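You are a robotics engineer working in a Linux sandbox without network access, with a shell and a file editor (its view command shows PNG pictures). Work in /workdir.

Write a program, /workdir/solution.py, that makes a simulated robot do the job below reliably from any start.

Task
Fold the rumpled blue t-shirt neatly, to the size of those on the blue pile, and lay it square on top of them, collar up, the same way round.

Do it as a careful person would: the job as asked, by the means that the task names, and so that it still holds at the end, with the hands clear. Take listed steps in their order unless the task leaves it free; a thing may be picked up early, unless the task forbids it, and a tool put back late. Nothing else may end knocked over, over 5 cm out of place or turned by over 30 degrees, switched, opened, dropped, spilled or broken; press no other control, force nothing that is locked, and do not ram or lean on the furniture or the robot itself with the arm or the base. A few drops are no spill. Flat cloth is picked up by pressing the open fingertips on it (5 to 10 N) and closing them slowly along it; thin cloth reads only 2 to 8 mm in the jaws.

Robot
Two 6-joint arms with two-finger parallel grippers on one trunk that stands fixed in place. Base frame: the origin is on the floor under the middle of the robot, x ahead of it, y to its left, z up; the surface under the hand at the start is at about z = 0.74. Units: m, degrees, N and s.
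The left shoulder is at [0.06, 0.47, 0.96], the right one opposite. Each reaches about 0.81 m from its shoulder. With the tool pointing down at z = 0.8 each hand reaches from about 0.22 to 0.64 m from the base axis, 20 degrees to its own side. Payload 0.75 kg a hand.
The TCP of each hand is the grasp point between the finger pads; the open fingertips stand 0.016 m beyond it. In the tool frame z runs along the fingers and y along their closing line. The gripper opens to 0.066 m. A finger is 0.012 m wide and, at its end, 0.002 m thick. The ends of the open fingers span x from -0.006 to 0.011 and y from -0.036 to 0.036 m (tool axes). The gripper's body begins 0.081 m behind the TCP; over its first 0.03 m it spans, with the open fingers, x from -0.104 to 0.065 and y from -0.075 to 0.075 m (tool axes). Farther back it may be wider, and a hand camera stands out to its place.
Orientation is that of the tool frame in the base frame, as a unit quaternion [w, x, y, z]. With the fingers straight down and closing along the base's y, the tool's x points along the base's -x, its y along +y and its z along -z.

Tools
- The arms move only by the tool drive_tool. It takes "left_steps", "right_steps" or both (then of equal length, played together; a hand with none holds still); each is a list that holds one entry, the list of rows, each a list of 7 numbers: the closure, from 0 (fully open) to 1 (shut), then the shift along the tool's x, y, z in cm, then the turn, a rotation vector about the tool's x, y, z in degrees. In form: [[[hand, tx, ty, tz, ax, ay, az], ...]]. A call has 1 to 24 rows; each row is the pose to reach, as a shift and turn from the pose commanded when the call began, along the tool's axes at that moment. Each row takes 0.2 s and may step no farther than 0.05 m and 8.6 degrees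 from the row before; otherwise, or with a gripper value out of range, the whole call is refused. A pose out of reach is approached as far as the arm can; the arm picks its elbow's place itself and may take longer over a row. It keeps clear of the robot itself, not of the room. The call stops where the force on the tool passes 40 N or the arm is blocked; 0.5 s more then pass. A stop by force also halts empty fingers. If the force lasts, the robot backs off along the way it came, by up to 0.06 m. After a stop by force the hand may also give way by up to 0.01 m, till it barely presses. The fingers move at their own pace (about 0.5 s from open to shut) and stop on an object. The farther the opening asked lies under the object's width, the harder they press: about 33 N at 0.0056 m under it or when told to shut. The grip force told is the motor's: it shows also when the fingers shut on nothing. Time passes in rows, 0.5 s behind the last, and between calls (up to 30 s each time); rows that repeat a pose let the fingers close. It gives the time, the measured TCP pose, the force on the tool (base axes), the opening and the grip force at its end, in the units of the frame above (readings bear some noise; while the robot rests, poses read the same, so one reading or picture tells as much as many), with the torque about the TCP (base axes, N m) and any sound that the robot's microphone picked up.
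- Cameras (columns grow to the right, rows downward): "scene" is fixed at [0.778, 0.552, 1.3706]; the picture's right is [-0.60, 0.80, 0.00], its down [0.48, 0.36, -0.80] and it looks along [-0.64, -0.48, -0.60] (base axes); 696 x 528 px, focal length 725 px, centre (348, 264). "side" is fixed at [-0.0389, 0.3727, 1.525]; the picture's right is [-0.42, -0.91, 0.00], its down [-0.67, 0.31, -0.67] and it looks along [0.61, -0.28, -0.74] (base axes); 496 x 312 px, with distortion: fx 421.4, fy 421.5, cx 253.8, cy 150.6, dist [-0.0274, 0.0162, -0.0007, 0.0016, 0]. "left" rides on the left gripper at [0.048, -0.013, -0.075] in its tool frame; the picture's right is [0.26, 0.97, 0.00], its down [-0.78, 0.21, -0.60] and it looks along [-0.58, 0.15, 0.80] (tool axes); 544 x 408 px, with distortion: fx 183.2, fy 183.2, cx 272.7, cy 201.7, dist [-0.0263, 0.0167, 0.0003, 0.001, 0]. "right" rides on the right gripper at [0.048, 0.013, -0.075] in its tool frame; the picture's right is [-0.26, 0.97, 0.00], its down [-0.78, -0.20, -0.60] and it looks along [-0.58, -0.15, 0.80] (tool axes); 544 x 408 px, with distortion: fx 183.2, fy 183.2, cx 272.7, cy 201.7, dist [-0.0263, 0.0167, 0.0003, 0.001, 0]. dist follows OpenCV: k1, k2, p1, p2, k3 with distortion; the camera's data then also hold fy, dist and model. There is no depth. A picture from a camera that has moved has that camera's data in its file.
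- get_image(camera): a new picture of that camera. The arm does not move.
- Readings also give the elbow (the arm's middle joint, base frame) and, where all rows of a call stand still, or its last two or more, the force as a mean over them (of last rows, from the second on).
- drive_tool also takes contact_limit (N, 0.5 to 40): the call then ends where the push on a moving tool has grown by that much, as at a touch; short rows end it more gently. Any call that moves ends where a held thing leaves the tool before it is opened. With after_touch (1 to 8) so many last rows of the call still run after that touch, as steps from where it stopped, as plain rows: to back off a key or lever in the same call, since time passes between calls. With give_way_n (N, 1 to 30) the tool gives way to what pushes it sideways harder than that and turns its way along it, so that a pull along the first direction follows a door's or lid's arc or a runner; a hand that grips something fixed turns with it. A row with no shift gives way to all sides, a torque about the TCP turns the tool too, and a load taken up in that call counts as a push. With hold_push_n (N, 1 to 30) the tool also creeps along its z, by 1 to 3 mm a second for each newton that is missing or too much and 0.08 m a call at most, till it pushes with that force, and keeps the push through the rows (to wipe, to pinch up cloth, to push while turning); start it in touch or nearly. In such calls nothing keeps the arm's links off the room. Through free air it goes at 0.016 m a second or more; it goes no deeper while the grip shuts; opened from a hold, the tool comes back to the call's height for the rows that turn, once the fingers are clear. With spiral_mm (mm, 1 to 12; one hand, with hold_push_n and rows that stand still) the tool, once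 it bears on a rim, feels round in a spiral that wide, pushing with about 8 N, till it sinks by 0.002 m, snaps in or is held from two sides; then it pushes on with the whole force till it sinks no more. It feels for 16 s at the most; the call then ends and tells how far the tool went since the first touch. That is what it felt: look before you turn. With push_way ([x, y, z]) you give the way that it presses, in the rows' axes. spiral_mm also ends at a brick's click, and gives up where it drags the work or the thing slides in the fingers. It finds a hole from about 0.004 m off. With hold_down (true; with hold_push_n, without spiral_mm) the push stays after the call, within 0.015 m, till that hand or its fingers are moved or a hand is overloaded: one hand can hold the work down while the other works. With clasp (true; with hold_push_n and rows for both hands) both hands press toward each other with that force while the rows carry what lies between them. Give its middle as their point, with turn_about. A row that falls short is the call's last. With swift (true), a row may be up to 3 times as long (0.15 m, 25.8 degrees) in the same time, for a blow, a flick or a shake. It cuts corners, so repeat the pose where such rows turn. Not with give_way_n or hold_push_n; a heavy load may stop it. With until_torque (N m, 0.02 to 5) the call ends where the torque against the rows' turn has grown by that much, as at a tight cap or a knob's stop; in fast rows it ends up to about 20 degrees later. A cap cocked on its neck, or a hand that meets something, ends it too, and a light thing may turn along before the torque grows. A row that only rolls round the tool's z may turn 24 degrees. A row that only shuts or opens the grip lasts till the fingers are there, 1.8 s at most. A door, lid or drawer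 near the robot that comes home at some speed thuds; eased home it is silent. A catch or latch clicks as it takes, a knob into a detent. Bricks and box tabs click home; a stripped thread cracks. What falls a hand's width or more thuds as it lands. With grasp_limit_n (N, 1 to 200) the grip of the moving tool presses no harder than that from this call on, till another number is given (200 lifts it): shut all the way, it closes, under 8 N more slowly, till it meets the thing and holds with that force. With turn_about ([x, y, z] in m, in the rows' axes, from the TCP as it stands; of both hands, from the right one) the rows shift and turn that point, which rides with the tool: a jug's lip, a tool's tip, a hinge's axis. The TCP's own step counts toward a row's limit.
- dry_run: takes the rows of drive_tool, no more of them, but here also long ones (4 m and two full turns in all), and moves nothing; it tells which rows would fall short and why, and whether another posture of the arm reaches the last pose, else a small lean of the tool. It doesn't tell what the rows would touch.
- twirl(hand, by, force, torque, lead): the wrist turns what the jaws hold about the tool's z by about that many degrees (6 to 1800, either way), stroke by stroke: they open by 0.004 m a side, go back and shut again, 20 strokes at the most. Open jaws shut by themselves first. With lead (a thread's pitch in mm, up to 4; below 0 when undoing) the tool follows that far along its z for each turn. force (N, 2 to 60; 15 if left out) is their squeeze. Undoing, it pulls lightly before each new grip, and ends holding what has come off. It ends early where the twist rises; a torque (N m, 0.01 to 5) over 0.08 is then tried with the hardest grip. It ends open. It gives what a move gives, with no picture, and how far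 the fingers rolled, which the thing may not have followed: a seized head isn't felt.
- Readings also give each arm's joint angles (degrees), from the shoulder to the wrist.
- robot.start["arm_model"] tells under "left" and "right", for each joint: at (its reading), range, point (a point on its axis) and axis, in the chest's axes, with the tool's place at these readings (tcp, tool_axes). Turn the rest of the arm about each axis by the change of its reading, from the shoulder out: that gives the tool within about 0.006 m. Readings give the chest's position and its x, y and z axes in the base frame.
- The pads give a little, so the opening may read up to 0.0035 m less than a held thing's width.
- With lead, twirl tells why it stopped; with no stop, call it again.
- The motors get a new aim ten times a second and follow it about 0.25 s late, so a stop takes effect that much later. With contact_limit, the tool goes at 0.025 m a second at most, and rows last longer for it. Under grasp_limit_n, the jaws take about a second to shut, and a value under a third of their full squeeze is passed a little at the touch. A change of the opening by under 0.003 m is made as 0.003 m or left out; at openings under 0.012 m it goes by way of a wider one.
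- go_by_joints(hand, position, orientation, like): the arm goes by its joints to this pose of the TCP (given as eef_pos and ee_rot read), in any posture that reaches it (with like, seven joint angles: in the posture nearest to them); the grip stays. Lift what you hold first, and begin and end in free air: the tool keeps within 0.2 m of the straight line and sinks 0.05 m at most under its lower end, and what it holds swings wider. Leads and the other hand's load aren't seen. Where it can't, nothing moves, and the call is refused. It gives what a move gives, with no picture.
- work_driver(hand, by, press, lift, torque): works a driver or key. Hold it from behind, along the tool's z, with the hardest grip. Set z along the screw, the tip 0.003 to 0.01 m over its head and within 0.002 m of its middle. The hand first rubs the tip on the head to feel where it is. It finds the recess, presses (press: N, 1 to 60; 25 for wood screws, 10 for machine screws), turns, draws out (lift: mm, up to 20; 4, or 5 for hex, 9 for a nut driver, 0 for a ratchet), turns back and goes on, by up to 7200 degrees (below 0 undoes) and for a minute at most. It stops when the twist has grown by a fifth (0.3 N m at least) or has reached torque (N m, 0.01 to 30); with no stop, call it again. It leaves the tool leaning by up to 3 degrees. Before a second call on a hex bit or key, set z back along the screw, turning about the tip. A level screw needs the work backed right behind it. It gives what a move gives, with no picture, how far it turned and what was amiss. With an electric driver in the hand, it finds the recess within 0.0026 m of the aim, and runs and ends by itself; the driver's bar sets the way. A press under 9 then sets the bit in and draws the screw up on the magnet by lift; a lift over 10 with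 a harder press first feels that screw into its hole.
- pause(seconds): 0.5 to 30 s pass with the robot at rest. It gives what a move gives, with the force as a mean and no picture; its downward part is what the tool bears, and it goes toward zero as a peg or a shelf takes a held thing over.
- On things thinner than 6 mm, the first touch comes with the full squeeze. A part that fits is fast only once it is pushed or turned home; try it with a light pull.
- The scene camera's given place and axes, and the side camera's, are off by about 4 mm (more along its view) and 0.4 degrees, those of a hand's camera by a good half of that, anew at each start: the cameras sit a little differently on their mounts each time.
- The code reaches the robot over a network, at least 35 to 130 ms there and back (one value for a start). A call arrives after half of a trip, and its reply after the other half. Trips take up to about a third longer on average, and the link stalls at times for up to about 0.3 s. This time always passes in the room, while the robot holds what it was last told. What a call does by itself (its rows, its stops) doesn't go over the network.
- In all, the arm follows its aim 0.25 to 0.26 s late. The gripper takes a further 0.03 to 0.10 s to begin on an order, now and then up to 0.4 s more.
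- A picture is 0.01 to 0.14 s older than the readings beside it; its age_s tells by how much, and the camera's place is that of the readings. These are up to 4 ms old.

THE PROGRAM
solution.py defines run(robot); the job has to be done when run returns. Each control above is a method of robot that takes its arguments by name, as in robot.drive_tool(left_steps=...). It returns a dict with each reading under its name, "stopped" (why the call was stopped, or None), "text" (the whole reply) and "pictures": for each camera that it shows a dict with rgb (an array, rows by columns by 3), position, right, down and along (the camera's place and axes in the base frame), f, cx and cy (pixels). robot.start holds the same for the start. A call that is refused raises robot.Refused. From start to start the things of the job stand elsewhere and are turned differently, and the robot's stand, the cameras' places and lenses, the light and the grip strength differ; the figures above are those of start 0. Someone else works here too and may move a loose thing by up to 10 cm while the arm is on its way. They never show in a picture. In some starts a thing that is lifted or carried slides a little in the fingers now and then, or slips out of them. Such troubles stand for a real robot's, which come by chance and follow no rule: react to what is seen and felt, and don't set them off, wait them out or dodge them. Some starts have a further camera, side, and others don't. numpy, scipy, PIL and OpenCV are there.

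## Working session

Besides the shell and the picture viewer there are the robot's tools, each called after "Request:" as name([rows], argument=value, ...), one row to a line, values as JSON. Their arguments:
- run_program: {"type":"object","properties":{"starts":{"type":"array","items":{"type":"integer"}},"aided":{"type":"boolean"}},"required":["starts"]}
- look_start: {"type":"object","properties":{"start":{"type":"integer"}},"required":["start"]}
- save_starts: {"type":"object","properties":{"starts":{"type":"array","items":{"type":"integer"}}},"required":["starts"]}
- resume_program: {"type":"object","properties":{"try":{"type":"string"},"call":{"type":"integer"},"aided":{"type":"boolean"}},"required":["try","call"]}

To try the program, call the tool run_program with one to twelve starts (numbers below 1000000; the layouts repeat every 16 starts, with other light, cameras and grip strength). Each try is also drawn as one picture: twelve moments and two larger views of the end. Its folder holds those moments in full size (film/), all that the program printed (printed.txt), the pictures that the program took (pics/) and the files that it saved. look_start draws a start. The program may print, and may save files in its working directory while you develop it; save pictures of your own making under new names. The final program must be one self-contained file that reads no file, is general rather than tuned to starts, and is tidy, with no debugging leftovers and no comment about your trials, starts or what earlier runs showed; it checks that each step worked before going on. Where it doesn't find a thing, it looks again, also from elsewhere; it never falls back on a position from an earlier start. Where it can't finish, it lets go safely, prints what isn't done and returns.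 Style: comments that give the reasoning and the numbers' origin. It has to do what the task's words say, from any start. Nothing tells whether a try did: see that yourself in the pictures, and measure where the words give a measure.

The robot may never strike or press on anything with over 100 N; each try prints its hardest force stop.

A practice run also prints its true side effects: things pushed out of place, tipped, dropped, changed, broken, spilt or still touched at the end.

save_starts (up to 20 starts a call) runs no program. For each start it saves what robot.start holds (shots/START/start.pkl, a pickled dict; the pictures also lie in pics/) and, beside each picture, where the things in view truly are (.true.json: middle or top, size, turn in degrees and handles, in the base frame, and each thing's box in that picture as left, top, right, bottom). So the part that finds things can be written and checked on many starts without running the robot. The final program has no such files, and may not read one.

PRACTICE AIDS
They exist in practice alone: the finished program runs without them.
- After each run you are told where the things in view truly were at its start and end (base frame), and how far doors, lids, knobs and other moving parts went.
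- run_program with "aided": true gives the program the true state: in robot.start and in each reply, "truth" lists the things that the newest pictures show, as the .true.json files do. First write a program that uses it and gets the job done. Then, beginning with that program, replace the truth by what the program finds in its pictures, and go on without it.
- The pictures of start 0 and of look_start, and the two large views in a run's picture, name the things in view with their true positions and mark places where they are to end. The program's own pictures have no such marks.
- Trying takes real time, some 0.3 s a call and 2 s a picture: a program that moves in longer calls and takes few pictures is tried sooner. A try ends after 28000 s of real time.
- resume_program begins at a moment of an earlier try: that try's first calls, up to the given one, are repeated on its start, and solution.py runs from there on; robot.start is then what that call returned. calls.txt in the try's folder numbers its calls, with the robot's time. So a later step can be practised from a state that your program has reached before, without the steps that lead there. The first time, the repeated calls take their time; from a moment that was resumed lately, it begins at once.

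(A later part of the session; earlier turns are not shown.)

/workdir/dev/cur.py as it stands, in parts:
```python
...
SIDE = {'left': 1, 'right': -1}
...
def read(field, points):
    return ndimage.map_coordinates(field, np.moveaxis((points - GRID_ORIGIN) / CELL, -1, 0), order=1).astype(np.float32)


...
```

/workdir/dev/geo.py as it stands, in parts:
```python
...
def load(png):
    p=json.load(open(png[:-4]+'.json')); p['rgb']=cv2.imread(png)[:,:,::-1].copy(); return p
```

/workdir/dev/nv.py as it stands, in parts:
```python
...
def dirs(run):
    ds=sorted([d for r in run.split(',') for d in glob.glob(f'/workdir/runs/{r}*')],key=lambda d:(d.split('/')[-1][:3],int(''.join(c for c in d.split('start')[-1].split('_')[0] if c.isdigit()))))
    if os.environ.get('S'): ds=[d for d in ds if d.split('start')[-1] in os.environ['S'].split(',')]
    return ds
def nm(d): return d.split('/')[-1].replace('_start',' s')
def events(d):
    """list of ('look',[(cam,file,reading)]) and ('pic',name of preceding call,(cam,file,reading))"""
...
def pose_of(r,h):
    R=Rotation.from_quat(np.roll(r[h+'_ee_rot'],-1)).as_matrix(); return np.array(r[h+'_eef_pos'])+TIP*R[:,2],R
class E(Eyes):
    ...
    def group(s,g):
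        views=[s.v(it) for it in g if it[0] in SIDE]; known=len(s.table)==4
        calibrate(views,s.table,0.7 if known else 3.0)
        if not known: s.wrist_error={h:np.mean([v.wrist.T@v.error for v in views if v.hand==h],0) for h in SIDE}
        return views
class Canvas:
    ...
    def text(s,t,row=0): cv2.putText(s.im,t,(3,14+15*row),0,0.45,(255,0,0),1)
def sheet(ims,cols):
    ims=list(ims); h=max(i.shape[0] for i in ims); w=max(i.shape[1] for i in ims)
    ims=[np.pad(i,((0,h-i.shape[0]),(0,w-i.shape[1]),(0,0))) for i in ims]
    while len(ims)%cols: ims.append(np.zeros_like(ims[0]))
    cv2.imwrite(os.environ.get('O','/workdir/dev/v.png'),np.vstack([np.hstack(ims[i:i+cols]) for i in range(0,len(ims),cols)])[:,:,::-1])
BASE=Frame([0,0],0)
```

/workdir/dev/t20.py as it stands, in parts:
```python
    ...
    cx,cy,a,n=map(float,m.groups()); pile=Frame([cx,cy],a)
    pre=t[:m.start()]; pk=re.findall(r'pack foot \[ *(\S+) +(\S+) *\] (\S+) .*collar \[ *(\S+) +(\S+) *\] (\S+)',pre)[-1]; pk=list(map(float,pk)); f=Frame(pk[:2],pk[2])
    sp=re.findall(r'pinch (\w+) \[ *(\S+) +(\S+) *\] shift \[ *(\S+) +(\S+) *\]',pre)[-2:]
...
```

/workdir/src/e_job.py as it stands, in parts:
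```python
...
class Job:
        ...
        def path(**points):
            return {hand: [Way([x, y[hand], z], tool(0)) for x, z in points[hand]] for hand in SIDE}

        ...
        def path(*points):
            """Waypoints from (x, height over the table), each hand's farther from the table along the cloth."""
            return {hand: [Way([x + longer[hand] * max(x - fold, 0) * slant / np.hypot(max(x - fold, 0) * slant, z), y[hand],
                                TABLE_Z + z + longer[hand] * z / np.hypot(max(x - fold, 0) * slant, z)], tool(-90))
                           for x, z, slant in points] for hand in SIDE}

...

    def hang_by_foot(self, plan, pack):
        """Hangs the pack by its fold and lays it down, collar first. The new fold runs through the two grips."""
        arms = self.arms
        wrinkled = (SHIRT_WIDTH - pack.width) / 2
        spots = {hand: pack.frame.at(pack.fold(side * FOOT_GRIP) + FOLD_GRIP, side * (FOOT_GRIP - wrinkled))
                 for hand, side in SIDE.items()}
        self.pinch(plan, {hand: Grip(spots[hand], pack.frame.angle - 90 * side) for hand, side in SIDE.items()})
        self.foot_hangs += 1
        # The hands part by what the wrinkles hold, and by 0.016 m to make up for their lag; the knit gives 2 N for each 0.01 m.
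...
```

View /workdir/dev/v.png

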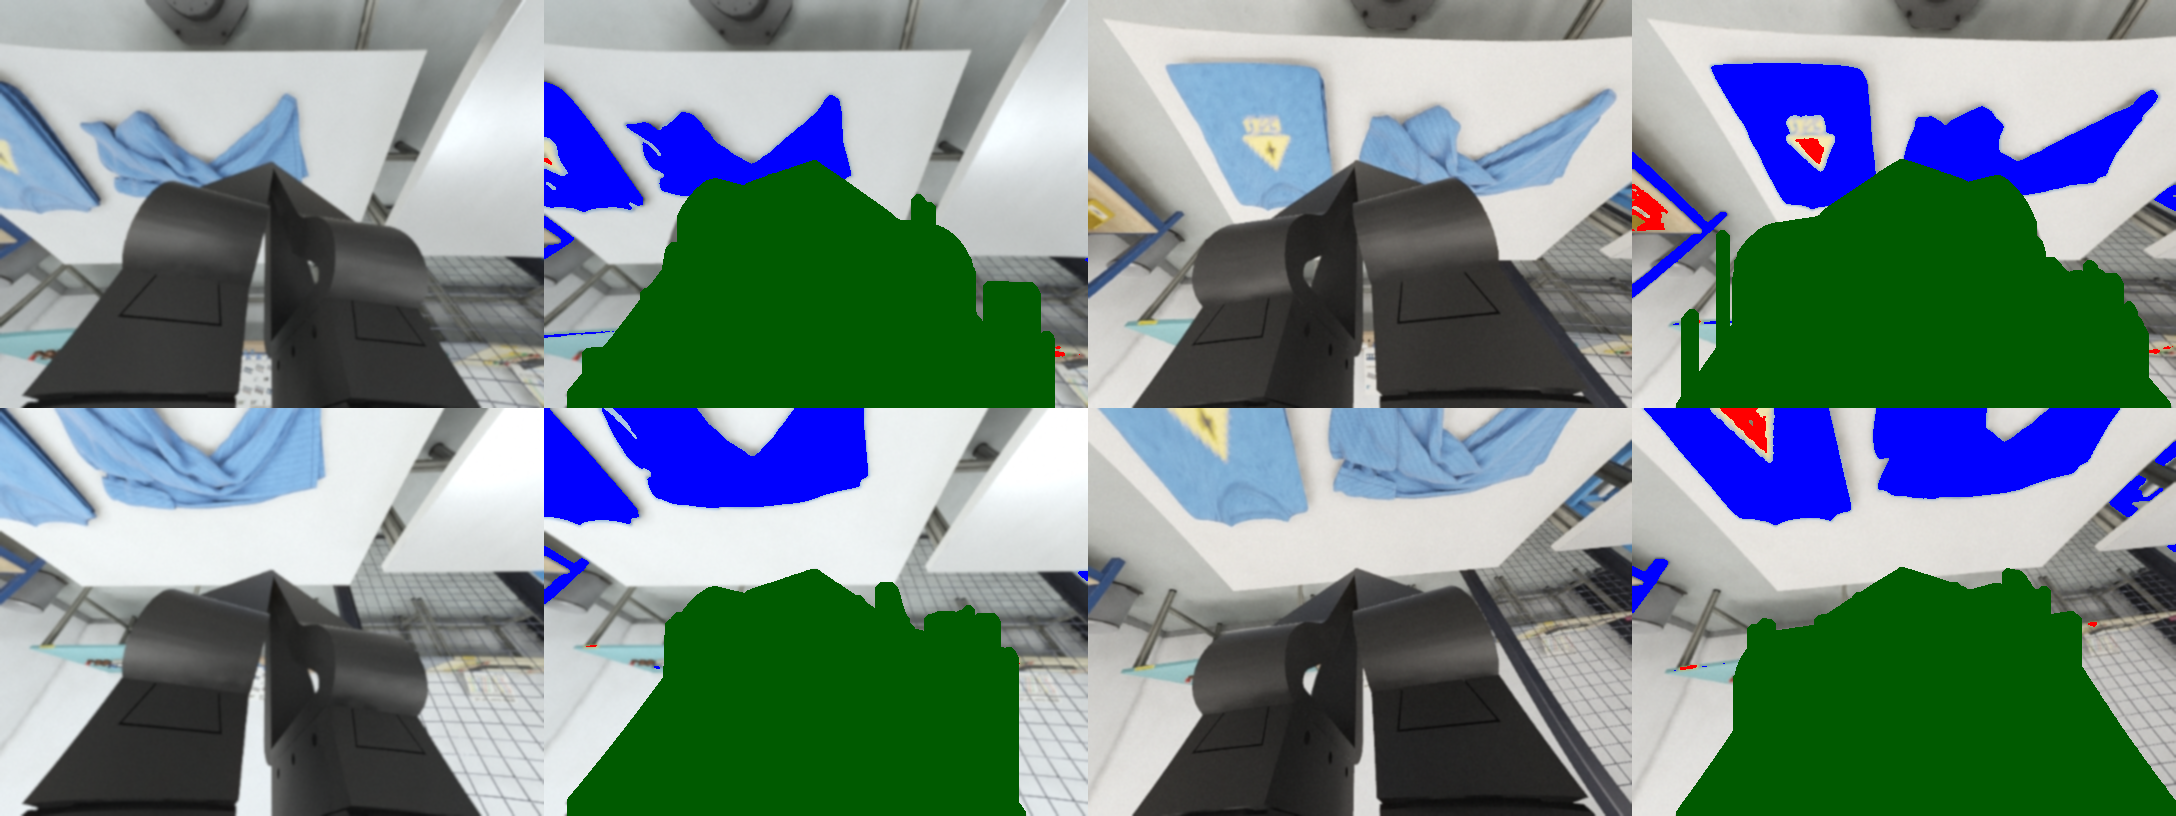

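```bash
cd /workdir; grep -n -A75 "^laid on" runs/024_start897/dbg.txt | cut -c1-170 | tail -62; echo; grep -B3 -A32 "^span" runs/024_start905/dbg.txt | cut -c1-170; grep -B32 "^span" runs/024_start905/dbg.txt | cut -c1-170
```

```text
347-    r [ 0.297 -0.283  0.743] off [-6. -1. -9.] F[ 5.  7. -5.] w0.0 
348-[180 push t=302.4 real=2715]  
349-    r [ 0.274 -0.247  0.866] off [ -4.  -5. -14.] F[-0. -2. -6.] w0.0 
350-[181 look t=306.3 real=2719]  
351-    r [ 0.359 -0.142  1.092] off [-1. -2. -8.] F[ -8. -11.  -9.] w0.0 
352-[183 look t=308.2 real=2723]  
353-    r [ 0.447 -0.139  1.171] off [-3.  1. -9.] F[-11. -11. -12.] w0.0 
354-pile [ 0.478 -0.384] -58.853 score 0.48420274
355-push (array([0.184, 0.09 ]), array([-1.,  0.]), 0.02) goal [ 0.511 -0.354] 1.5 limit inf
356-[185 push t=313.1 real=2733]  
357-    r [ 0.67  -0.529  0.873] off [-1. -0. -7.] F[-21.   3.  -2.] w0.0 
358-[186 push t=314.9 real=2744]  
359-    r [ 0.666 -0.528  0.755] off [ -6.   1. -10.] F[-21.   3.   2.] w0.0 
360-[187 push t=317.7 real=2815]  
361-    r [ 0.649 -0.464  0.749] off [ -5.  -5. -11.] F[-4. -1.  2.] w0.0 
362-[188 push t=319.5 real=2842]  
363-    r [ 0.677 -0.493  0.847] off [ -5.   2. -33.] F[22. -3. -2.] w0.0 
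364-[189 look t=322.8 real=2846]  
365-    r [ 0.361 -0.143  1.094] off [ 1. -3. -6.] F[-9. -9. -9.] w0.0 
366-[191 look t=324.6 real=2850]  
367-    r [ 0.447 -0.138  1.172] off [-3.  2. -8.] F[-12. -11. -11.] w0.0 
368-pile [ 0.495 -0.406] -51.0 score 0.46635073
369-push (array([0.184, 0.06 ]), array([-1.,  0.]), 0.03) goal [ 0.511 -0.354] 1.5 limit inf
370-[193 push t=329.9 real=2858]  
371-    r [ 0.676 -0.544  0.872] off [-6. -1. -8.] F[-21.   4.  -3.] w0.0 
372-[194 push t=331.7 real=2860]  
373-    r [ 0.676 -0.543  0.756] off [-6. -1. -9.] F[-19.   3.   4.] w0.0 
374-[195 push t=334.4 real=2876]  
375-    r [ 0.647 -0.473  0.748] off [ -4.  -2. -11.] F[-2. -1.  2.] w0.0 
376-[196 push t=336.2 real=2895]  
377-    r [ 0.68  -0.5    0.847] off [ -4.   3. -33.] F[19. -2. -1.] w0.0 
378-[197 look t=339.5 real=2899]  
379-    r [ 0.362 -0.143  1.091] off [ 2. -3. -9.] F[ -8. -10.  -8.] w0.0 
380-[199 look t=341.2 real=2902]  
381-    r [ 0.447 -0.139  1.171] off [-3.  1. -9.] F[-12. -11. -12.] w0.0 
382-pile [ 0.495 -0.406] -51.0 score 0.46542612
383-push (array([0.184, 0.06 ]), array([-1.,  0.]), 0.03) goal [ 0.511 -0.354] 1.5 limit inf
384-[201 push t=346.4 real=2911]  
385-    r [ 0.678 -0.542  0.872] off [-5. -0. -8.] F[-22.   3.  -2.] w0.0 
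386-[202 push t=348.2 real=2913]  
387-    r [ 0.675 -0.542  0.755] off [ -7.  -0. -10.] F[-21.   4.   2.] w0.0 
388-[203 push t=350.9 real=2926]  
389-    r [ 0.647 -0.472  0.749] off [ -4.  -2. -11.] F[10. -2.  1.] w0.0 
390-[204 push t=352.7 real=2944]  
391-    r [ 0.679 -0.501  0.849] off [ -5.   2. -31.] F[19. -2. -2.] w0.0 
392-[205 look t=356.0 real=2948]  
393-    r [ 0.362 -0.141  1.093] off [ 2. -1. -7.] F[ -9. -10.  -9.] w0.0 
394-[207 look t=357.6 real=2951]  
395-    r [ 0.447 -0.138  1.171] off [-3.  2. -9.] F[-11.  -9. -12.] w0.0 
396-pile [ 0.495 -0.406] -51.0 score 0.46303025
397-push (array([0.184, 0.06 ]), array([-1.,  0.]), 0.03) goal [ 0.511 -0.354] 1.5 limit inf
398-[209 push t=362.7 real=2959]  
399-    r [ 0.678 -0.541  0.868] off [ -5.   1. -12.] F[-21.   5.  -3.] w0.0 
400-[210 push t=364.6 real=2962]  
401-    r [ 0.678 -0.541  0.757] off [-4.  1. -8.] F[-9.  2.  3.] w0.0 
402-[211 push t=367.3 real=2974]  
403-    r [ 0.648 -0.473  0.747] off [ -3.  -3. -11.] F[-1. -0.  1.] w0.0 
404-[212 push t=369.1 real=2991]  
405-    r [ 0.677 -0.5    0.846] off [ -8.   3. -34.] F[ 9.  0. -4.] w0.0 
406-[213 look t=372.4 real=2996]  
407-    r [ 0.361 -0.143  1.094] off [ 1. -3. -6.] F[-9. -9. -8.] w0.0 
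408-[215 look t=374.0 real=2999]  

    l [0.312 0.086 0.744] off [-4.  6. -5.] F[-6.  8.  5.] w0.0446 
[131 shut t=213.4 real=2374]  
    l [0.318 0.081 0.743] off [ 1.  1. -6.] F[-3.  4. 10.] w0.0068 
span 0.317 L 0.349 hem 0.014 gap 0.055 c -0.009 hangs 1
[132 lay_on_pile t=215.2 real=2415]  
    l [0.312 0.089 0.792] off [ -5.   8. -10.] F[-1.  1. -8.] w0.0044 
    r [0.596 0.003 0.777] off [ -9.  -6. -29.] F[15. 15. -7.] w0.0044 
[133 lay_on_pile t=216.0 real=2433] go_by_joints 
    l [0.313 0.089 0.793] off [ -5.   8. -10.] F[ 0.  1. -7.] w0.0044 
    r [0.597 0.004 0.779] off [ -8.  -4. -27.] F[-3. -2.  0.] w0.0044 
[134 lay_on_pile t=216.8 real=2452] go_by_joints 
    l [0.317 0.085 0.793] off [ -1.   4. -10.] F[ 5. -5.  0.] w0.0044 
    r [0.597 0.005 0.779] off [ -8.  -4. -27.] F[-3. -1.  0.] w0.0044 
[135 lay_on_pile t=221.6 real=2556]  
    l [0.317 0.073 1.285] off [  9.  -9. -25.] F[ 1.  0. -7.] w0.0044 
    r [ 0.54  -0.128  1.278] off [  8.  14. -32.] F[-2.  0. -8.] w0.0044 
[136 lay_on_pile t=226.3 real=2625]  
    l [ 0.275 -0.211  1.3  ] off [  4.  -5. -20.] F[-4. 19. -9.] w0.0044 
    r [ 0.377 -0.501  1.316] off [ 1.  4. -4.] F[ -9.   4. -19.] w0.0044 
[137 lay_on_pile t=227.9 real=2646] pause 
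    l [ 0.272 -0.212  1.301] off [  1.  -6. -19.] F[-2.  5. -3.] w0.0044 
    r [ 0.376 -0.501  1.316] off [ 1.  4. -4.] F[ -8.   5. -18.] w0.0044 
[140 lay_on_pile t=229.0 real=2675]  
    l [ 0.283 -0.219  1.269] off [ -0.  -6. -16.] F[-3. 12. -7.] w0.0042 
    r [ 0.389 -0.508  1.286] off [1. 4. 1.] F[-1.  5.  2.] w0.0044 
[141 lay_on_pile t=230.8 real=2707]  stopped in row 5 (left hand): the held thing left the tool; the comman
    l [ 0.342 -0.197  1.218] off [-26. -18.   7.] F[ 2. -4.  3.] w0.0 
    r [ 0.449 -0.496  1.212] off [-22.  -8.  17.] F[16.  0. 15.] w0.0044 
SETBACK the shirt has left the left hand
[142 let_go t=231.6 real=2719] go_by_joints 
    l [ 0.343 -0.198  1.213] off [ 1. -1. -4.] F[ 1. -1.  4.] w0.0 
    r [ 0.449 -0.496  1.212] off [-0. -0.  0.] F[16. -1. 14.] w0.0044 
[143 let_go t=236.7 real=2808]  
    l [0.359 0.499 1.128] off [-1. -1. -2.] F[-9. -1. -9.] w0.0 
[144 let_go t=237.5 real=2821] go_by_joints 
    l [0.36  0.499 1.127] off [-0. -1. -3.] F[-8. -1. -8.] w0.0 
    l [0.436 0.394 0.873] off [ -7.   1. -17.] F[-2. -1. -6.] w0.0298 
    r [ 0.282 -0.001  0.847] off [ -4.  -7. -31.] F[-1. -2. -6.] w0.0302 
[112 look t=183.6 real=2032]  
    l [0.362 0.329 1.114] off [  2.  -1. -16.] F[-0.  1. -6.] w0.0 
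    r [ 0.361 -0.137  1.076] off [  1.   3. -24.] F[-1. -2. -6.] w0.0 
[115 look t=185.3 real=2035]  
    l [0.448 0.301 1.193] off [-2.  1. -7.] F[-12.   6. -13.] w0.0 
    r [ 0.446 -0.141  1.172] off [-4. -1. -8.] F[-11. -11. -11.] w0.0 
pile [ 0.427 -0.336] -71.985 score 0.84753627
pack foot [0.34  0.212] -21.5 0.90871376 width 0.49 collar [0.349 0.01 ] 0.5 clear 0.46557358 hem 0.014 0.015 foot [0.006, -0.001, -0.002, 0.0, 0.003]
[118 pinch t=189.2 real=2042]  
    r [ 0.598 -0.013  0.818] off [ -7.  -6. -12.] F[-13. -12.   3.] w0.0553 
[119 pinch t=190.4 real=2043]  
    r [ 0.601 -0.013  0.763] off [ -5.  -6. -12.] F[-12. -10.   4.] w0.0553 
pinch right [ 0.606 -0.007] shift [-0.002  0.004] agree 0.98573375
[121 pinch t=191.3 real=2047]  
    r [ 0.603 -0.004  0.758] off [ -6.  -7. -14.] F[-13. -13.   5.] w0.0553 
[122 pinch t=192.1 real=2053]  
    r [ 0.604 -0.002  0.747] off [ -5.  -7. -13.] F[-12. -14.   7.] w0.0553 
[124 shut t=200.0 real=2150]  
    r [0.605 0.008 0.746] off [ -4.   4. -13.] F[-15. -12.  11.] w0.008 
[125 pinch t=203.2 real=2196]  
    l [0.297 0.095 0.825] off [-3.  7. -5.] F[-6.  8.  2.] w0.0446 
[126 pinch t=204.4 real=2214]  
    l [0.301 0.089 0.775] off [1. 0. 0.] F[ 3. -3.  4.] w0.0446 
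pinch left [0.3   0.088] shift [ 0.012 -0.002] agree 0.99721175
[128 pinch t=205.4 real=2231]  
    l [0.306 0.092 0.756] off [-5.  6. -4.] F[-6.  7.  3.] w0.0446 
[129 pinch t=206.2 real=2243]  
    l [0.312 0.086 0.744] off [-4.  6. -5.] F[-6.  8.  5.] w0.0446 
[131 shut t=213.4 real=2374]  
    l [0.318 0.081 0.743] off [ 1.  1. -6.] F[-3.  4. 10.] w0.0068 
span 0.317 L 0.349 hem 0.014 gap 0.055 c -0.009 hangs 1
```

```bash
cd /workdir; cat > dev/t41.py <<'E'
exec(open('/workdir/dev/nv.py').read())
def say(*a): pass
ims=[]
for d in dirs(sys.argv[1]):
    L=[g for k,g in events(d) if k=='look' and g]; e=E(); e.group(L[0][:4])
    lg=pickle.load(open(d+'/log.pkl','rb')); n=max(x[0] for x in lg if x[1]=='lay_on_pile')
    for g in [g for g in L if g[0][3]>n][:4]:
        V=e.group(g[:2]); cv=Canvas(V,0.78,BASE,(0.2,0.8),(-0.64,-0.05),0.0014); cv.text(nm(d)+' %d'%g[0][3]); ims.append(cv.im)
sheet(ims,4)
E
S=897 python dev/t41.py 024
```

```text
(no output)
```

View /workdir/dev/v.png

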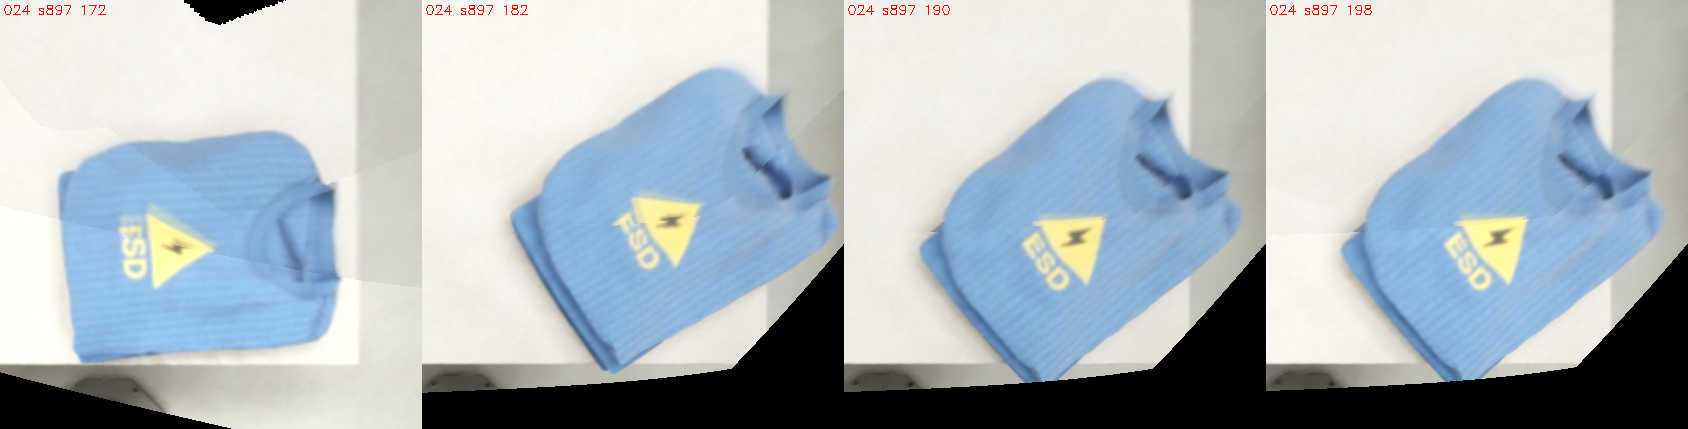

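```bash
cd /workdir; for r in 021 022 023 024; do for d in runs/${r}_start*; do python - $d <<'E'
import sys,re
d=sys.argv[1]
try: t=open(d+'/dbg.txt').read()
except: sys.exit()
h=re.search(r'half: fold (\S+) hem \S+ upper (\S+) .*far (\S+) out (\S+)',t)
p=re.findall(r'collar \[\s*(\S+)\s+(\S+?)\s*\] \S+ clear (\S+) hem (\S+)',t)
s=re.search(r'span (\S+) L (\S+) hem (\S+) gap (\S+)',t)
if h and len(p)>1: print(d[5:],int(d.split('start')[1])%16,'fold',h[1],'up',h[2],'far',h[3],'out',h[4],'| L1',p[1][0],'hem1',p[1][3],'|',s and s.groups(),[x for x in re.findall(r'SETBACK (.*)',t)][:1])
E
done; done | grep -E "^02[34]"; grep -H "left the .* hand" runs/0{1[5-9],2[0-4]}_start*/printed.txt | cut -c1-120; grep -h "^push (" runs/02[34]*/dbg.txt | grep "limit inf" | sed 's/.*array(\[\(.*\)\]), 0.*/\1/' | sort | uniq -c
```

```text
024_start897 1 fold 0.318 up 0.247 far 0.019 out 0.235 | L1 0.337 hem1 0.019 | ('0.333', '0.357', '-0.005', '0.065') ['the pile has not slid to its place']
024_start898 2 fold 0.29 up 0.247 far 0.021 out 0.235 | L1 0.339 hem1 0.02 | ('0.319', '0.351', '0.017', '0.066') []
024_start899 3 fold 0.29 up 0.244 far -0.002 out 0.235 | L1 0.348 hem1 -0.012 | ('0.31', '0.357', '-0.007', '0.055') []
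024_start900 4 fold 0.29 up 0.243 far -0.008 out 0.235 | L1 0.336 hem1 0.02 | ('0.303', '0.324', '0.031', '0.066') []
024_start902 6 fold 0.29 up 0.245 far 0.009 out 0.235 | L1 0.333 hem1 0.027 | ('0.311', '0.341', '0.022', '0.066') []
024_start903 7 fold 0.29 up 0.244 far -0.002 out 0.235 | L1 0.359 hem1 -0.01 | ('0.316', '0.345', '0.02', '0.066') []
024_start904 8 fold 0.29 up 0.25 far 0.04 out 0.215 | L1 0.343 hem1 0.02 | ('0.331', '0.353', '0.014', '0.056') []
024_start905 9 fold 0.29 up 0.246 far 0.012 out 0.235 | L1 0.343 hem1 0.012 | ('0.317', '0.349', '0.014', '0.055') ['the shirt has left the left hand']
024_start909 13 fold 0.318 up 0.244 far -0.002 out 0.235 | L1 0.379 hem1 -0.019 | ('0.319', '0.357', '0.007', '0.057') []
024_start910 14 fold 0.315 up 0.25 far 0.038 out 0.235 | L1 0.355 hem1 -0.017 | ('0.324', '0.36', '-0.025', '0.066') []
024_start911 15 fold 0.29 up 0.247 far 0.018 out 0.235 | L1 0.327 hem1 0.025 | ('0.32', '0.333', '0.025', '0.066') []
runs/016_start208/printed.txt:Setback: the shirt has left the left hand
runs/016_start220/printed.txt:Setback: the shirt has left the left hand
runs/017_start319/printed.txt:Setback: the shirt has left the right hand
runs/017_start319/printed.txt:Setback: the shirt has left the left hand
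runs/021_start621/printed.txt:Setback: the shirt has left the left hand
runs/022_start705/printed.txt:Setback: the shirt has left the right hand
runs/024_start905/printed.txt:Setback: the shirt has left the left hand
     28  0., -1.
     27 -1.,  0.
     47 0., 1.
      6 1., 0.
```

```bash
cd /workdir; for d in runs/02[23]_start*; do echo "$(basename $d) $(grep -m1 '^half' $d/dbg.txt | cut -c1-110 | sed 's/y {.*}//') | $(grep '^pack' $d/dbg.txt | sed -n 2p | sed 's/.*collar//; s/foot.*//') | $(grep -m1 ^span $d/dbg.txt | cut -c1-45)"; done; for s in 016_start208 016_start220 017_start319 021_start621 022_start705; do grep -B3 "SETBACK the shirt has left" runs/$s/dbg.txt | head -4 | cut -c1-130; done
```

```text
022_start704 half: fold 0.29 hem 0.593 upper 0.262  out 0.235 |  [ 0.356 -0.014] -2.5 clear 0.118633814 hem -0.042 -0.039  | span 0.306 L 0.34 hem 0.019 gap 0.062 c -0.01
022_start705 half: fold 0.328 hem 0.631 upper 0.262  out 0.215 |  [0.309 0.005] 5.0 clear 0.043471 hem 0.014 0.107  | 
022_start706 half: fold 0.29 hem 0.593 upper 0.262  out 0.235 |  [0.347 0.002] -2.5 clear 0.36431238 hem -0.023 -0.009  | span 0.315 L 0.361 hem -0.009 gap 0.05 c -0.0
022_start707 half: fold 0.29 hem 0.593 upper 0.262  out 0.235 |  [0.367 0.023] 4.5 clear 0.12662552 hem -0.064 -0.057  | span 0.335 L 0.373 hem -0.032 gap 0.05 c -0.0
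022_start708 half: fold 0.29 hem 0.593 upper 0.262  out 0.235 |  [0.358 0.016] 1.5 clear 0.1418025 hem -0.057 -0.062  | span 0.298 L 0.355 hem -0.015 gap 0.055 c -0.
022_start710 half: fold 0.29 hem 0.593 upper 0.262  out 0.235 |  [0.335 0.01 ] 0.0 clear 0.31825522 hem -0.01 -0.002  | span 0.302 L 0.347 hem -0.003 gap 0.05 c -0.0
022_start712 half: fold 0.29 hem 0.593 upper 0.262  out 0.225 |  [0.325 0.005] -1.5 clear 0.25312555 hem 0.001 0.009  | span 0.32 L 0.339 hem 0.031 gap 0.066 c -0.01
022_start714 half: fold 0.32 hem 0.623 upper 0.262  out 0.235 |  [ 0.336 -0.015] -4.5 clear 0.35242948 hem -0.012 -0.008  | span 0.311 L 0.346 hem 0.027 gap 0.066 c -0.0
022_start715  |  [ 0.351 -0.032] -0.5 clear 0.078952804 hem -0.014 -0.011  | 
022_start717 half: fold 0.326 hem 0.629 upper 0.262  out 0.235 |  [0.369 0.032] 5.5 clear 0.1079065 hem -0.07 -0.07  | span 0.318 L 0.359 hem -0.003 gap 0.05 c -0.0
022_start718 half: fold 0.324 hem 0.627 upper 0.262  out 0.235 |  [ 0.339 -0.004] -2.0 clear 0.18150783 hem -0.028 -0.021  | span 0.306 L 0.344 hem 0.023 gap 0.066 c -0.0
022_start719 half: fold 0.29 hem 0.593 upper 0.262  out 0.235 |  [ 0.333 -0.003] -2.0 clear 0.21164693 hem -0.018 -0.007  | span 0.299 L 0.341 hem 0.015 gap 0.064 c -0.0
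023_start800 half: fold 0.29 hem 0.61 upper 0.26  out 0.235 |  [ 0.333 -0.005] -3.5 clear 0.30309343 hem 0.026 0.023  | span 0.307 L 0.346 hem 0.015 gap 0.058 c -0.0
023_start801 half: fold 0.327 hem 0.647 upper 0.26  out 0.235 |  [0.353 0.021] 5.5 clear 0.33512452 hem -0.029 -0.007  | span 0.324 L 0.36 hem -0.024 gap 0.066 c -0.0
023_start803 half: fold 0.29 hem 0.61 upper 0.26  out 0.235 |  [0.357 0.018] 0.0 clear 0.36698756 hem -0.018 -0.001  | span 0.309 L 0.364 hem -0.03 gap 0.066 c -0.0
023_start804 half: fold 0.29 hem 0.61 upper 0.26  out 0.235 |  [0.357 0.016] 1.0 clear 0.48452708 hem -0.021 -0.003  | span 0.316 L 0.362 hem -0.027 gap 0.066 c -0.
023_start805 half: fold 0.29 hem 0.61 upper 0.26  out 0.235 |  [ 0.369 -0.007] -2.5 clear 0.09029168 hem -0.017 -0.02  | span 0.32 L 0.359 hem -0.008 gap 0.05 c -0.01
023_start807 half: fold 0.29 hem 0.61 upper 0.26  out 0.235 |  [0.375 0.011] 2.5 clear 0.12556663 hem -0.052 -0.033  | span 0.308 L 0.361 hem -0.025 gap 0.058 c -0.
023_start809 half: fold 0.29 hem 0.61 upper 0.26  out 0.235 |  [0.351 0.008] -1.0 clear 0.34238285 hem -0.014 -0.003  | span 0.331 L 0.357 hem -0.015 gap 0.057 c -0.
023_start810 half: fold 0.323 hem 0.643 upper 0.26  out 0.225 |  [0.368 0.017] 2.0 clear 0.12505674 hem -0.015 -0.015  | span 0.318 L 0.371 hem -0.037 gap 0.066 c -0.
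023_start811 half: fold 0.29 hem 0.61 upper 0.26  out 0.235 |  [0.376 0.015] 2.5 clear 0.15035412 hem -0.056 -0.034  | span 0.317 L 0.355 hem -0.004 gap 0.05 c -0.0
023_start812 half: fold 0.322 hem 0.642 upper 0.26  out 0.23 |  [0.357 0.002] 2.0 clear 0.13164082 hem -0.003 0.004  | span 0.334 L 0.341 hem 0.024 gap 0.066 c -0.0
023_start813 half: fold 0.33 hem 0.65 upper 0.26  out 0.235 |  [0.372 0.025] 2.5 clear 0.13804607 hem -0.047 -0.036  | span 0.303 L 0.369 hem -0.036 gap 0.066 c -0.
023_start814 half: fold 0.32 hem 0.64 upper 0.26  out 0.235 |  [0.343 0.012] 0.0 clear 0.28624657 hem -0.0 0.006  | span 0.332 L 0.363 hem -0.011 gap 0.05 c -0.0
[40 fold_in_half t=66.9 real=975]  stopped in row 9 (left hand): the held thing left the tool; the comman
    l [0.52  0.565 1.188] off [305.  56. 163.] F[-6. -1. -9.] w0.0 
    r [ 0.255 -0.01   1.026] off [ 3. -2.  7.] F[4. 9. 6.] w0.0019 
SETBACK the shirt has left the left hand
[16 spread_out t=19.1 real=300]  stopped in row 3 (left hand): the held thing left the tool; the comman
    l [0.652 0.373 0.824] off [ -3.   1. -25.] F[-3.  0. -1.] w0.0 
    r [ 0.428 -0.109  0.82 ] off [ -5.  -2. -23.] F[4. 4. 1.] w0.0055 
SETBACK the shirt has left the left hand
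[151 lay_on_pile t=233.8 real=2720]  stopped in row 6 (right hand): the held thing left the tool; the comma
    l [ 0.403 -0.147  1.197] off [ -0.  -3. -14.] F[ 4. -8.  5.] w0.0032 
    r [ 0.473 -0.406  1.194] off [ 0. -1. -3.] F[ -8.  -2. -10.] w0.0 
SETBACK the shirt has left the right hand
[191 lay_on_pile t=287.4 real=2930]  stopped in row 5 (left hand): the held thing left the tool; the comman
    l [ 0.409 -0.155  1.203] off [-7. -6. -9.] F[-2.  3. -2.] w0.0 
    r [ 0.514 -0.462  1.192] off [-3. -3. -8.] F[ 2.  0. -2.] w0.0029 
SETBACK the shirt has left the left hand
[20 spread_out t=30.1 real=401]  stopped in row 19 (right hand): the held thing left the tool; the comm
    l [0.689 0.555 0.826] off [-16.  -0. -24.] F[24.  3. -2.] w0.0023 
    r [0.665 0.003 1.107] off [ -2.   3. -23.] F[-1. -2. -3.] w0.0 
SETBACK the shirt has left the right hand
```

```bash
cd /workdir; cat > dev/t42.py <<'E'
exec(open('/workdir/dev/nv.py').read())
for d in dirs(sys.argv[1]):
    if not os.path.exists(d+'/log.pkl'): continue
    lg=pickle.load(open(d+'/log.pkl','rb'))
    r=[i for i,x in enumerate(lg) if x[1]=='lay_on_pile' and 'left_gripper_width' in x[2]]
    if not r: continue
    b=next(x for x in lg[r[0]-1::-1] if 'left_eef_pos' in x[2])[2]
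    D=lambda x:np.linalg.norm(pose_of(x,'left')[0]-pose_of(x,'right')[0])
    print(nm(d),int(d.split('start')[1])%16,' '.join('%d/%.1f/%.1f'%(1000*(D(lg[i][2])-D(b)),1000*lg[i][2]['left_gripper_width'],1000*lg[i][2]['right_gripper_width']) for i in r[2:11]))
E
python dev/t42.py 021,022,023,024; S=319 python dev/t42.py 017; python - <<'E'
import pickle
lg=pickle.load(open('/workdir/runs/024_start905/log.pkl','rb'))
print([x for x in lg if x[0]==141][0][2]['text'])
E
```

```text
021 s608 0 2/3.6/3.0 1/3.6/3.0 9/3.6/3.0 9/3.6/3.0 9/3.6/3.0 16/3.4/3.0 16/3.4/3.0 14/3.4/3.0 13/3.4/3.0
021 s609 1 -3/3.3/4.0 -2/3.3/4.0 0/3.3/4.0 0/3.3/4.0 3/3.3/4.0 5/3.3/4.0 6/3.3/4.0 5/3.3/4.3 10/3.3/4.3
021 s610 2 -1/4.0/4.0 0/3.8/4.0 4/3.8/4.0 5/3.8/4.0 5/3.8/4.0 11/3.6/4.0 12/3.6/4.0 8/3.6/4.0 15/3.6/4.0
021 s611 3 -2/2.5/3.9 4/2.5/3.1 8/2.5/3.1 9/2.5/3.1 11/2.5/3.1 14/2.5/3.1 13/2.5/3.1 15/2.5/3.1 14/2.5/3.1
021 s612 4 0/3.4/3.6 0/3.2/3.4 5/3.2/3.4 5/3.2/3.4 4/3.2/3.4 13/3.2/3.4 14/3.2/3.4 11/2.9/3.4 13/2.9/3.4
021 s613 5 -2/2.2/4.1 2/2.2/4.0 7/2.2/4.0 7/2.2/4.0 9/2.2/4.0 12/2.2/4.0 14/2.2/4.0 14/2.2/4.0 15/2.2/4.0
021 s614 6 -4/4.6/3.6 0/4.2/3.6 9/4.2/3.6 9/4.2/3.6 9/4.2/3.6 14/4.2/3.6 13/4.0/3.6 14/4.0/3.6 15/4.0/3.6
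021 s615 7 -1/3.3/3.0 0/3.0/3.0 8/3.0/2.6 8/3.0/2.6 10/3.0/3.0 13/3.0/3.0 12/3.0/3.0 13/3.0/3.0 13/3.0/3.0
021 s617 9 -1/4.1/4.4 0/3.9/4.4 5/3.7/4.4 4/3.7/4.4 7/3.7/4.6 11/3.7/4.8 11/3.7/4.8 13/3.7/4.8 14/3.7/4.8
021 s621 13 0/7.0/2.9 3/7.0/2.9 6/7.0/2.9 7/7.0/2.9 6/7.0/2.9 20/0.0/2.9
021 s622 14 -4/3.3/5.2 -3/3.3/5.2 0/3.3/5.2 0/3.3/5.2 3/3.0/5.2 9/3.0/5.6 9/3.0/5.6 9/3.0/5.6 13/3.0/5.6
022 s704 0 -3/2.7/3.3 1/2.7/3.3 7/2.7/3.0 7/2.7/3.0 7/2.7/3.0 12/2.7/3.0 14/2.7/3.0 13/2.7/3.0 10/2.7/3.0
022 s706 2 -4/3.5/3.0 -1/3.5/3.0 1/3.2/3.0 1/3.2/3.0 2/3.2/3.0 11/3.2/3.0 10/3.2/3.0 11/3.2/3.0 12/3.2/3.0
022 s707 3 0/2.0/2.0 3/1.8/2.2 6/1.8/2.2 5/1.8/2.2 7/1.8/2.2 14/1.8/2.2 13/1.8/2.2 13/1.8/2.2 11/1.8/2.2
022 s708 4 0/3.4/2.8 -1/3.4/2.8 4/3.4/2.8 4/3.4/2.8 3/3.4/2.8 12/3.4/2.8 14/3.4/2.8 11/3.4/2.8 11/3.4/2.8
022 s710 6 -3/3.9/3.1 2/3.7/3.1 6/3.7/3.1 6/3.7/3.1 8/3.7/3.1 12/3.7/3.1 12/3.7/3.1 11/3.7/3.1 13/3.7/3.1
022 s712 8 -3/2.2/4.1 0/2.2/4.1 6/2.2/4.1 6/2.2/4.1 6/2.2/4.1 10/2.2/4.2 12/2.2/4.2 13/2.2/4.2 11/2.2/4.2
022 s714 10 -1/3.4/4.2 -1/3.4/4.2 5/3.4/4.2 4/3.4/4.2 5/3.4/4.2 9/3.4/4.2 9/3.4/4.2 8/3.4/4.2 12/3.4/4.2
022 s717 13 0/2.2/3.2 0/2.2/3.2 6/2.2/3.0 6/2.2/3.0 8/2.2/3.0 13/2.2/3.0 11/2.2/3.0 10/2.2/3.0 14/2.2/3.0
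022 s718 14 -2/3.7/4.6 -1/3.6/4.4 0/3.6/4.4 0/3.6/4.4 2/3.6/4.4 4/3.6/4.4 8/3.6/4.4 8/3.6/4.4 12/3.4/4.4
022 s719 15 -3/4.4/4.2 -2/4.4/4.2 5/4.4/4.2 5/4.4/4.2 3/4.2/4.2 11/2.9/4.2 11/2.9/4.2 9/2.9/4.2 12/2.9/4.2
023 s800 0 -4/4.1/6.1 2/4.1/6.1 11/4.1/6.1 11/4.1/6.1 12/4.0/6.1 20/4.0/6.5 19/4.0/6.3 18/4.0/6.3 18/4.0/6.3
023 s801 1 -1/2.1/3.6 4/2.1/3.4 11/2.1/3.4 11/2.1/3.4 12/2.1/3.4 17/2.1/3.4 18/2.1/3.4 17/2.1/3.4 19/2.1/3.4
023 s803 3 -3/3.5/4.9 7/3.5/4.6 9/3.5/4.6 9/3.5/4.6 10/3.5/4.6 18/3.5/4.6 17/3.5/4.6 17/3.5/4.6 18/3.5/4.6
023 s804 4 -1/2.2/3.8 7/1.9/3.8 15/1.9/3.6 14/1.9/3.6 16/1.9/3.6 17/1.9/3.6 19/1.9/3.6 17/1.9/3.6 20/1.9/3.6
023 s805 5 -1/4.3/2.7 8/4.3/2.7 12/4.3/2.7 12/4.3/2.7 11/4.3/2.7 21/2.7/2.7 20/2.7/2.7 21/2.7/2.7 19/2.7/2.7
023 s807 7 -4/3.8/3.8 4/3.8/3.8 13/3.6/3.6 13/3.6/3.6 15/3.6/3.6 17/3.6/3.6 18/3.6/3.6 16/3.6/3.6 19/3.6/3.6
023 s809 9 0/3.8/2.6 4/3.5/2.6 8/3.5/2.6 8/3.5/2.6 9/3.5/2.6 18/3.5/2.6 19/3.5/2.6 17/3.5/2.6 20/3.5/2.6
023 s810 10 0/2.3/4.1 9/2.3/4.1 11/2.0/4.1 11/2.0/4.1 11/2.0/4.1 20/2.0/4.1 17/2.0/4.1 16/2.0/4.1 19/2.0/4.1
023 s811 11 -1/3.3/2.6 9/3.3/2.6 16/3.3/2.6 17/3.3/2.6 15/3.3/2.6 24/3.0/2.6 18/3.0/2.6 20/3.0/2.6 17/3.0/2.6
023 s812 12 -7/2.7/4.3 -5/2.5/4.1 4/2.3/4.1 4/2.3/4.1 5/2.3/4.1 11/2.3/4.1 11/2.3/4.1 7/2.3/4.1 13/2.5/4.3
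023 s813 13 -1/3.2/4.0 6/3.2/4.0 12/3.2/4.0 12/3.2/4.0 13/3.2/4.0 15/3.2/4.0 18/3.2/4.3 18/3.2/4.3 20/3.2/4.3
023 s814 14 -3/3.2/2.4 0/3.2/2.4 5/3.2/2.0 5/3.2/2.0 8/3.2/2.0 16/3.2/2.0 16/3.2/2.0 12/3.2/2.0 19/3.2/2.0
024 s897 1 -1/2.1/4.6 7/2.1/4.6 12/2.1/4.7 12/2.1/4.7 13/2.1/4.7 18/2.1/4.7 15/2.1/4.7 17/2.1/4.9 20/2.1/4.9
024 s898 2 -2/2.2/3.8 5/2.2/3.8 13/2.2/3.8 13/2.2/3.8 13/2.2/3.8 19/2.2/3.8 18/2.2/3.8 19/2.2/3.8 21/2.2/3.8
024 s899 3 -3/3.3/4.1 4/3.3/4.1 9/3.0/4.1 9/3.0/4.1 8/3.0/4.1 17/3.3/4.4 17/3.3/4.4 16/3.0/4.4 18/3.3/4.4
024 s900 4 -4/3.4/4.4 3/3.1/4.4 9/3.1/4.4 9/3.1/4.4 9/3.1/4.4 17/3.1/4.4 16/3.1/4.4 16/3.1/4.8 18/3.1/4.8
024 s902 6 -3/3.4/4.2 6/3.4/4.2 12/3.4/3.9 12/3.4/3.9 11/3.1/3.9 18/3.1/3.9 22/3.1/3.9 21/3.1/3.9 18/3.1/3.9
024 s903 7 -1/3.5/4.7 8/3.1/4.7 13/3.1/3.1 13/3.1/3.1 14/3.1/3.1 19/3.1/3.1 16/3.1/3.1 18/3.1/3.1 20/3.1/3.1
024 s904 8 -1/1.9/3.7 5/2.1/3.6 13/1.9/3.4 13/1.9/3.4 14/1.9/3.4 20/1.9/3.4 20/1.9/3.4 21/1.9/3.4 18/1.9/3.4
024 s905 9 -4/4.4/4.4 4/4.4/4.4 11/4.4/4.4 11/4.4/4.4 11/4.2/4.4 21/0.0/4.4
024 s909 13 0/3.5/6.1 7/3.5/5.1 11/3.5/4.8 11/3.5/4.8 13/3.5/4.8 16/3.5/4.8 19/3.5/5.1 19/3.5/4.8 20/3.5/5.1
024 s910 14 -1/1.9/3.8 4/1.9/3.8 9/1.9/3.8 9/1.9/3.8 9/1.9/3.8 16/1.9/3.8 17/1.9/3.8 14/1.9/3.8 20/1.9/3.8
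024 s911 15 -4/1.9/4.2 4/1.9/4.2 12/1.9/4.2 13/1.9/4.2 12/1.9/4.2 19/1.9/4.2 16/1.9/4.2 17/1.9/4.2 19/1.9/4.2
017 s319 15 -7/3.4/7.4 -7/3.4/7.2 -2/3.2/7.0 -2/3.2/7.0 -4/3.2/7.0 7/3.2/0.0
t: 230.8
left_eef_pos: [0.3361, -0.1821, 1.22]
left_ee_rot: [0.635, 0.748, 0.119, 0.154]
left_contact_force: [2.5, -4.5, 3.0]
left_torque: [0.23, 0.13, 0.0]
left_gripper_width: 0.0
left_grasp_force: 16.5
left_joint angles: [66.9, 35.0, 0.0, 40.0, 1.0, 23.5, -95.5]
left_elbow: [0.147, 0.267, 1.1721]
right_eef_pos: [0.4466, -0.4954, 1.2273]
right_ee_rot: [0.085, 0.016, 0.996, -0.007]
right_contact_force: [16.4, 0.3, 14.9]
right_torque: [0.08, 0.2, 0.04]
right_gripper_width: 0.0044
right_grasp_force: 20.5
right_joint angles: [-3.6, 10.6, 0.0, 42.5, -0.3, 117.2, -2.0]
right_elbow: [0.1732, -0.4769, 1.244]
left joints allow a turn about the tool's z of: [80.0, -270.0]
right joints allow a turn about the tool's z of: [170.0, -170.0]
chest position: [0.0001, -0.0001, 0.96]
chest axes: [[1.0, 0.0, 0.0], [0.0, 1.0, 0.0], [0.0, 0.0, 1.0]]
stopped in row 5 (left hand): the held thing left the tool; the commanded pose is now the measured one
```

```bash
cd /workdir; cat > dev/t43.py <<'E'
exec(open('/workdir/dev/nv.py').read())
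import re
R=[]
for d in dirs(sys.argv[1]):
    if not os.path.exists(d+'/log.pkl'): continue
    lg=pickle.load(open(d+'/log.pkl','rb')); t=open(d+'/dbg.txt').read()
    r=[x for x in lg if x[1]=='hang_by_foot' and 'left_gripper_width' in x[2]]
    if not r: continue
    i=t.index(' hang_by_foot t=')
    pat=r'collar \[\s*(\S+)\s+(\S+?)\s*\] \S+ clear (\S+) hem (\S+)'
    a=re.findall(pat,t[:i])[-1]; b=re.findall(pat,t[i:])
    if not b: continue
    b=b[0]; w=[r[3][2][h+'_gripper_width']*1000 for h in SIDE]
    La,Lb=float(a[0]),float(b[0]); ha,hb=La+float(a[3]),Lb+float(b[3])
    print(nm(d),'w',w,'clear %.2f'%float(a[2]),'dL %.3f dLower %.3f'%(Lb-La,hb-ha),'hem',a[3],b[3])
    if float(a[2])>0.25: R.append([np.mean(w),Lb-La,hb-ha])
R=np.array(R); print(len(R),R.mean(0),np.corrcoef(R.T),np.polyfit(R[:,0],R[:,1],1),np.polyfit(R[:,0],R[:,2],1))
E
python dev/t43.py 022,023,024; grep -n "FOLD_GRIP" dev/src02*/e_job.py | head; ls dev/src* -d
```

```text
022 s704 w [4.2, 4.5] clear 0.12 dL -0.016 dLower 0.043 hem -0.04 0.019
022 s706 w [3.0, 4.6] clear 0.40 dL 0.014 dLower 0.033 hem -0.028 -0.009
022 s707 w [3.8, 2.0] clear 0.12 dL 0.006 dLower 0.035 hem -0.061 -0.032
022 s708 w [3.4, 3.6] clear 0.15 dL -0.005 dLower 0.037 hem -0.057 -0.015
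022 s710 w [3.7, 3.7] clear 0.32 dL 0.012 dLower 0.019 hem -0.01 -0.003
022 s712 w [4.2, 2.8] clear 0.24 dL 0.014 dLower 0.043 hem 0.002 0.031
022 s714 w [4.2, 4.8999999999999995] clear 0.35 dL 0.010 dLower 0.049 hem -0.012 0.027
022 s717 w [2.5, 4.5] clear 0.11 dL -0.010 dLower 0.057 hem -0.07 -0.003
022 s718 w [3.2, 3.6] clear 0.18 dL 0.005 dLower 0.057 hem -0.029 0.023
022 s719 w [3.4, 3.9] clear 0.22 dL 0.008 dLower 0.038 hem -0.015 0.015
023 s800 w [2.2, 3.4] clear 0.31 dL 0.014 dLower 0.002 hem 0.027 0.015
023 s801 w [3.1, 3.6] clear 0.35 dL 0.007 dLower 0.012 hem -0.029 -0.024
023 s803 w [3.2, 3.2] clear 0.35 dL 0.009 dLower -0.005 hem -0.016 -0.03
023 s804 w [5.0, 3.6] clear 0.49 dL 0.005 dLower 0.000 hem -0.022 -0.027
023 s805 w [3.1, 3.5] clear 0.10 dL -0.012 dLower -0.004 hem -0.016 -0.008
023 s807 w [3.2, 4.0] clear 0.12 dL 0.043 dLower -0.014 hem 0.032 -0.025
023 s809 w [3.5, 5.2] clear 0.36 dL 0.008 dLower 0.005 hem -0.012 -0.015
023 s810 w [2.9, 2.0] clear 0.12 dL 0.003 dLower -0.020 hem -0.014 -0.037
023 s811 w [3.0, 4.1000000000000005] clear 0.17 dL -0.021 dLower 0.031 hem -0.056 -0.004
023 s812 w [3.2, 4.1000000000000005] clear 0.14 dL -0.016 dLower 0.013 hem -0.005 0.024
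023 s813 w [3.2, 3.2] clear 0.15 dL -0.001 dLower 0.006 hem -0.043 -0.036
023 s814 w [3.2, 3.6] clear 0.29 dL 0.020 dLower 0.010 hem -0.001 -0.011
024 s897 w [2.1, 4.4] clear 0.37 dL 0.020 dLower -0.004 hem 0.019 -0.005
024 s898 w [2.9, 3.6] clear 0.57 dL 0.014 dLower 0.007 hem 0.024 0.017
024 s899 w [2.6, 3.7] clear 0.09 dL 0.008 dLower 0.011 hem -0.01 -0.007
024 s900 w [3.1, 3.4] clear 0.49 dL -0.011 dLower -0.001 hem 0.021 0.031
024 s902 w [2.1, 3.4] clear 0.52 dL 0.008 dLower 0.004 hem 0.026 0.022
024 s903 w [4.7, 3.1] clear 0.14 dL -0.018 dLower 0.014 hem -0.012 0.02
024 s904 w [3.2, 2.7] clear 0.44 dL 0.010 dLower 0.006 hem 0.018 0.014
024 s905 w [3.0, 4.6] clear 0.46 dL 0.006 dLower 0.007 hem 0.013 0.014
024 s909 w [2.2, 4.8] clear 0.16 dL -0.020 dLower 0.005 hem -0.018 0.007
024 s910 w [4.2, 3.2] clear 0.38 dL 0.005 dLower -0.003 hem -0.017 -0.025
024 s911 w [3.4, 4.2] clear 0.48 dL 0.006 dLower 0.005 hem 0.026 0.025
17 [3.541 0.009 0.009] [[ 1.    -0.115  0.485]
 [-0.115  1.     0.203]
 [ 0.485  0.203  1.   ]] [-0.002  0.015] [ 0.013 -0.037]
dev/src022/e_job.py:170:        spots = {hand: pack.frame.at(pack.fold(side * FOOT_GRIP) + FOLD_GRIP, side * (FOOT_GRIP - wrinkled))
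dev/src022/e_job.py:207:        spots = {'right': (near, pack.shoulder[1]), 'left': (pack.fold(line) + FOLD_GRIP, line)}
dev/src023/e_job.py:185:        spots = {hand: pack.frame.at(pack.fold(side * FOOT_GRIP) + FOLD_GRIP, side * (FOOT_GRIP - wrinkled))
dev/src023/e_job.py:222:        spots = {'right': (near, pack.shoulder[1]), 'left': (pack.fold(line) + FOLD_GRIP, line)}
dev/src024/e_job.py:192:        spots = {hand: pack.frame.at(pack.fold(side * FOOT_GRIP) + FOLD_GRIP, side * (FOOT_GRIP - wrinkled))
dev/src024/e_job.py:229:        spots = {'right': (near, pack.shoulder[1]), 'left': (pack.fold(line) + FOLD_GRIP, line)}
dev/src016
dev/src017
dev/src018
dev/src019
dev/src021
dev/src022
dev/src023
dev/src024
```

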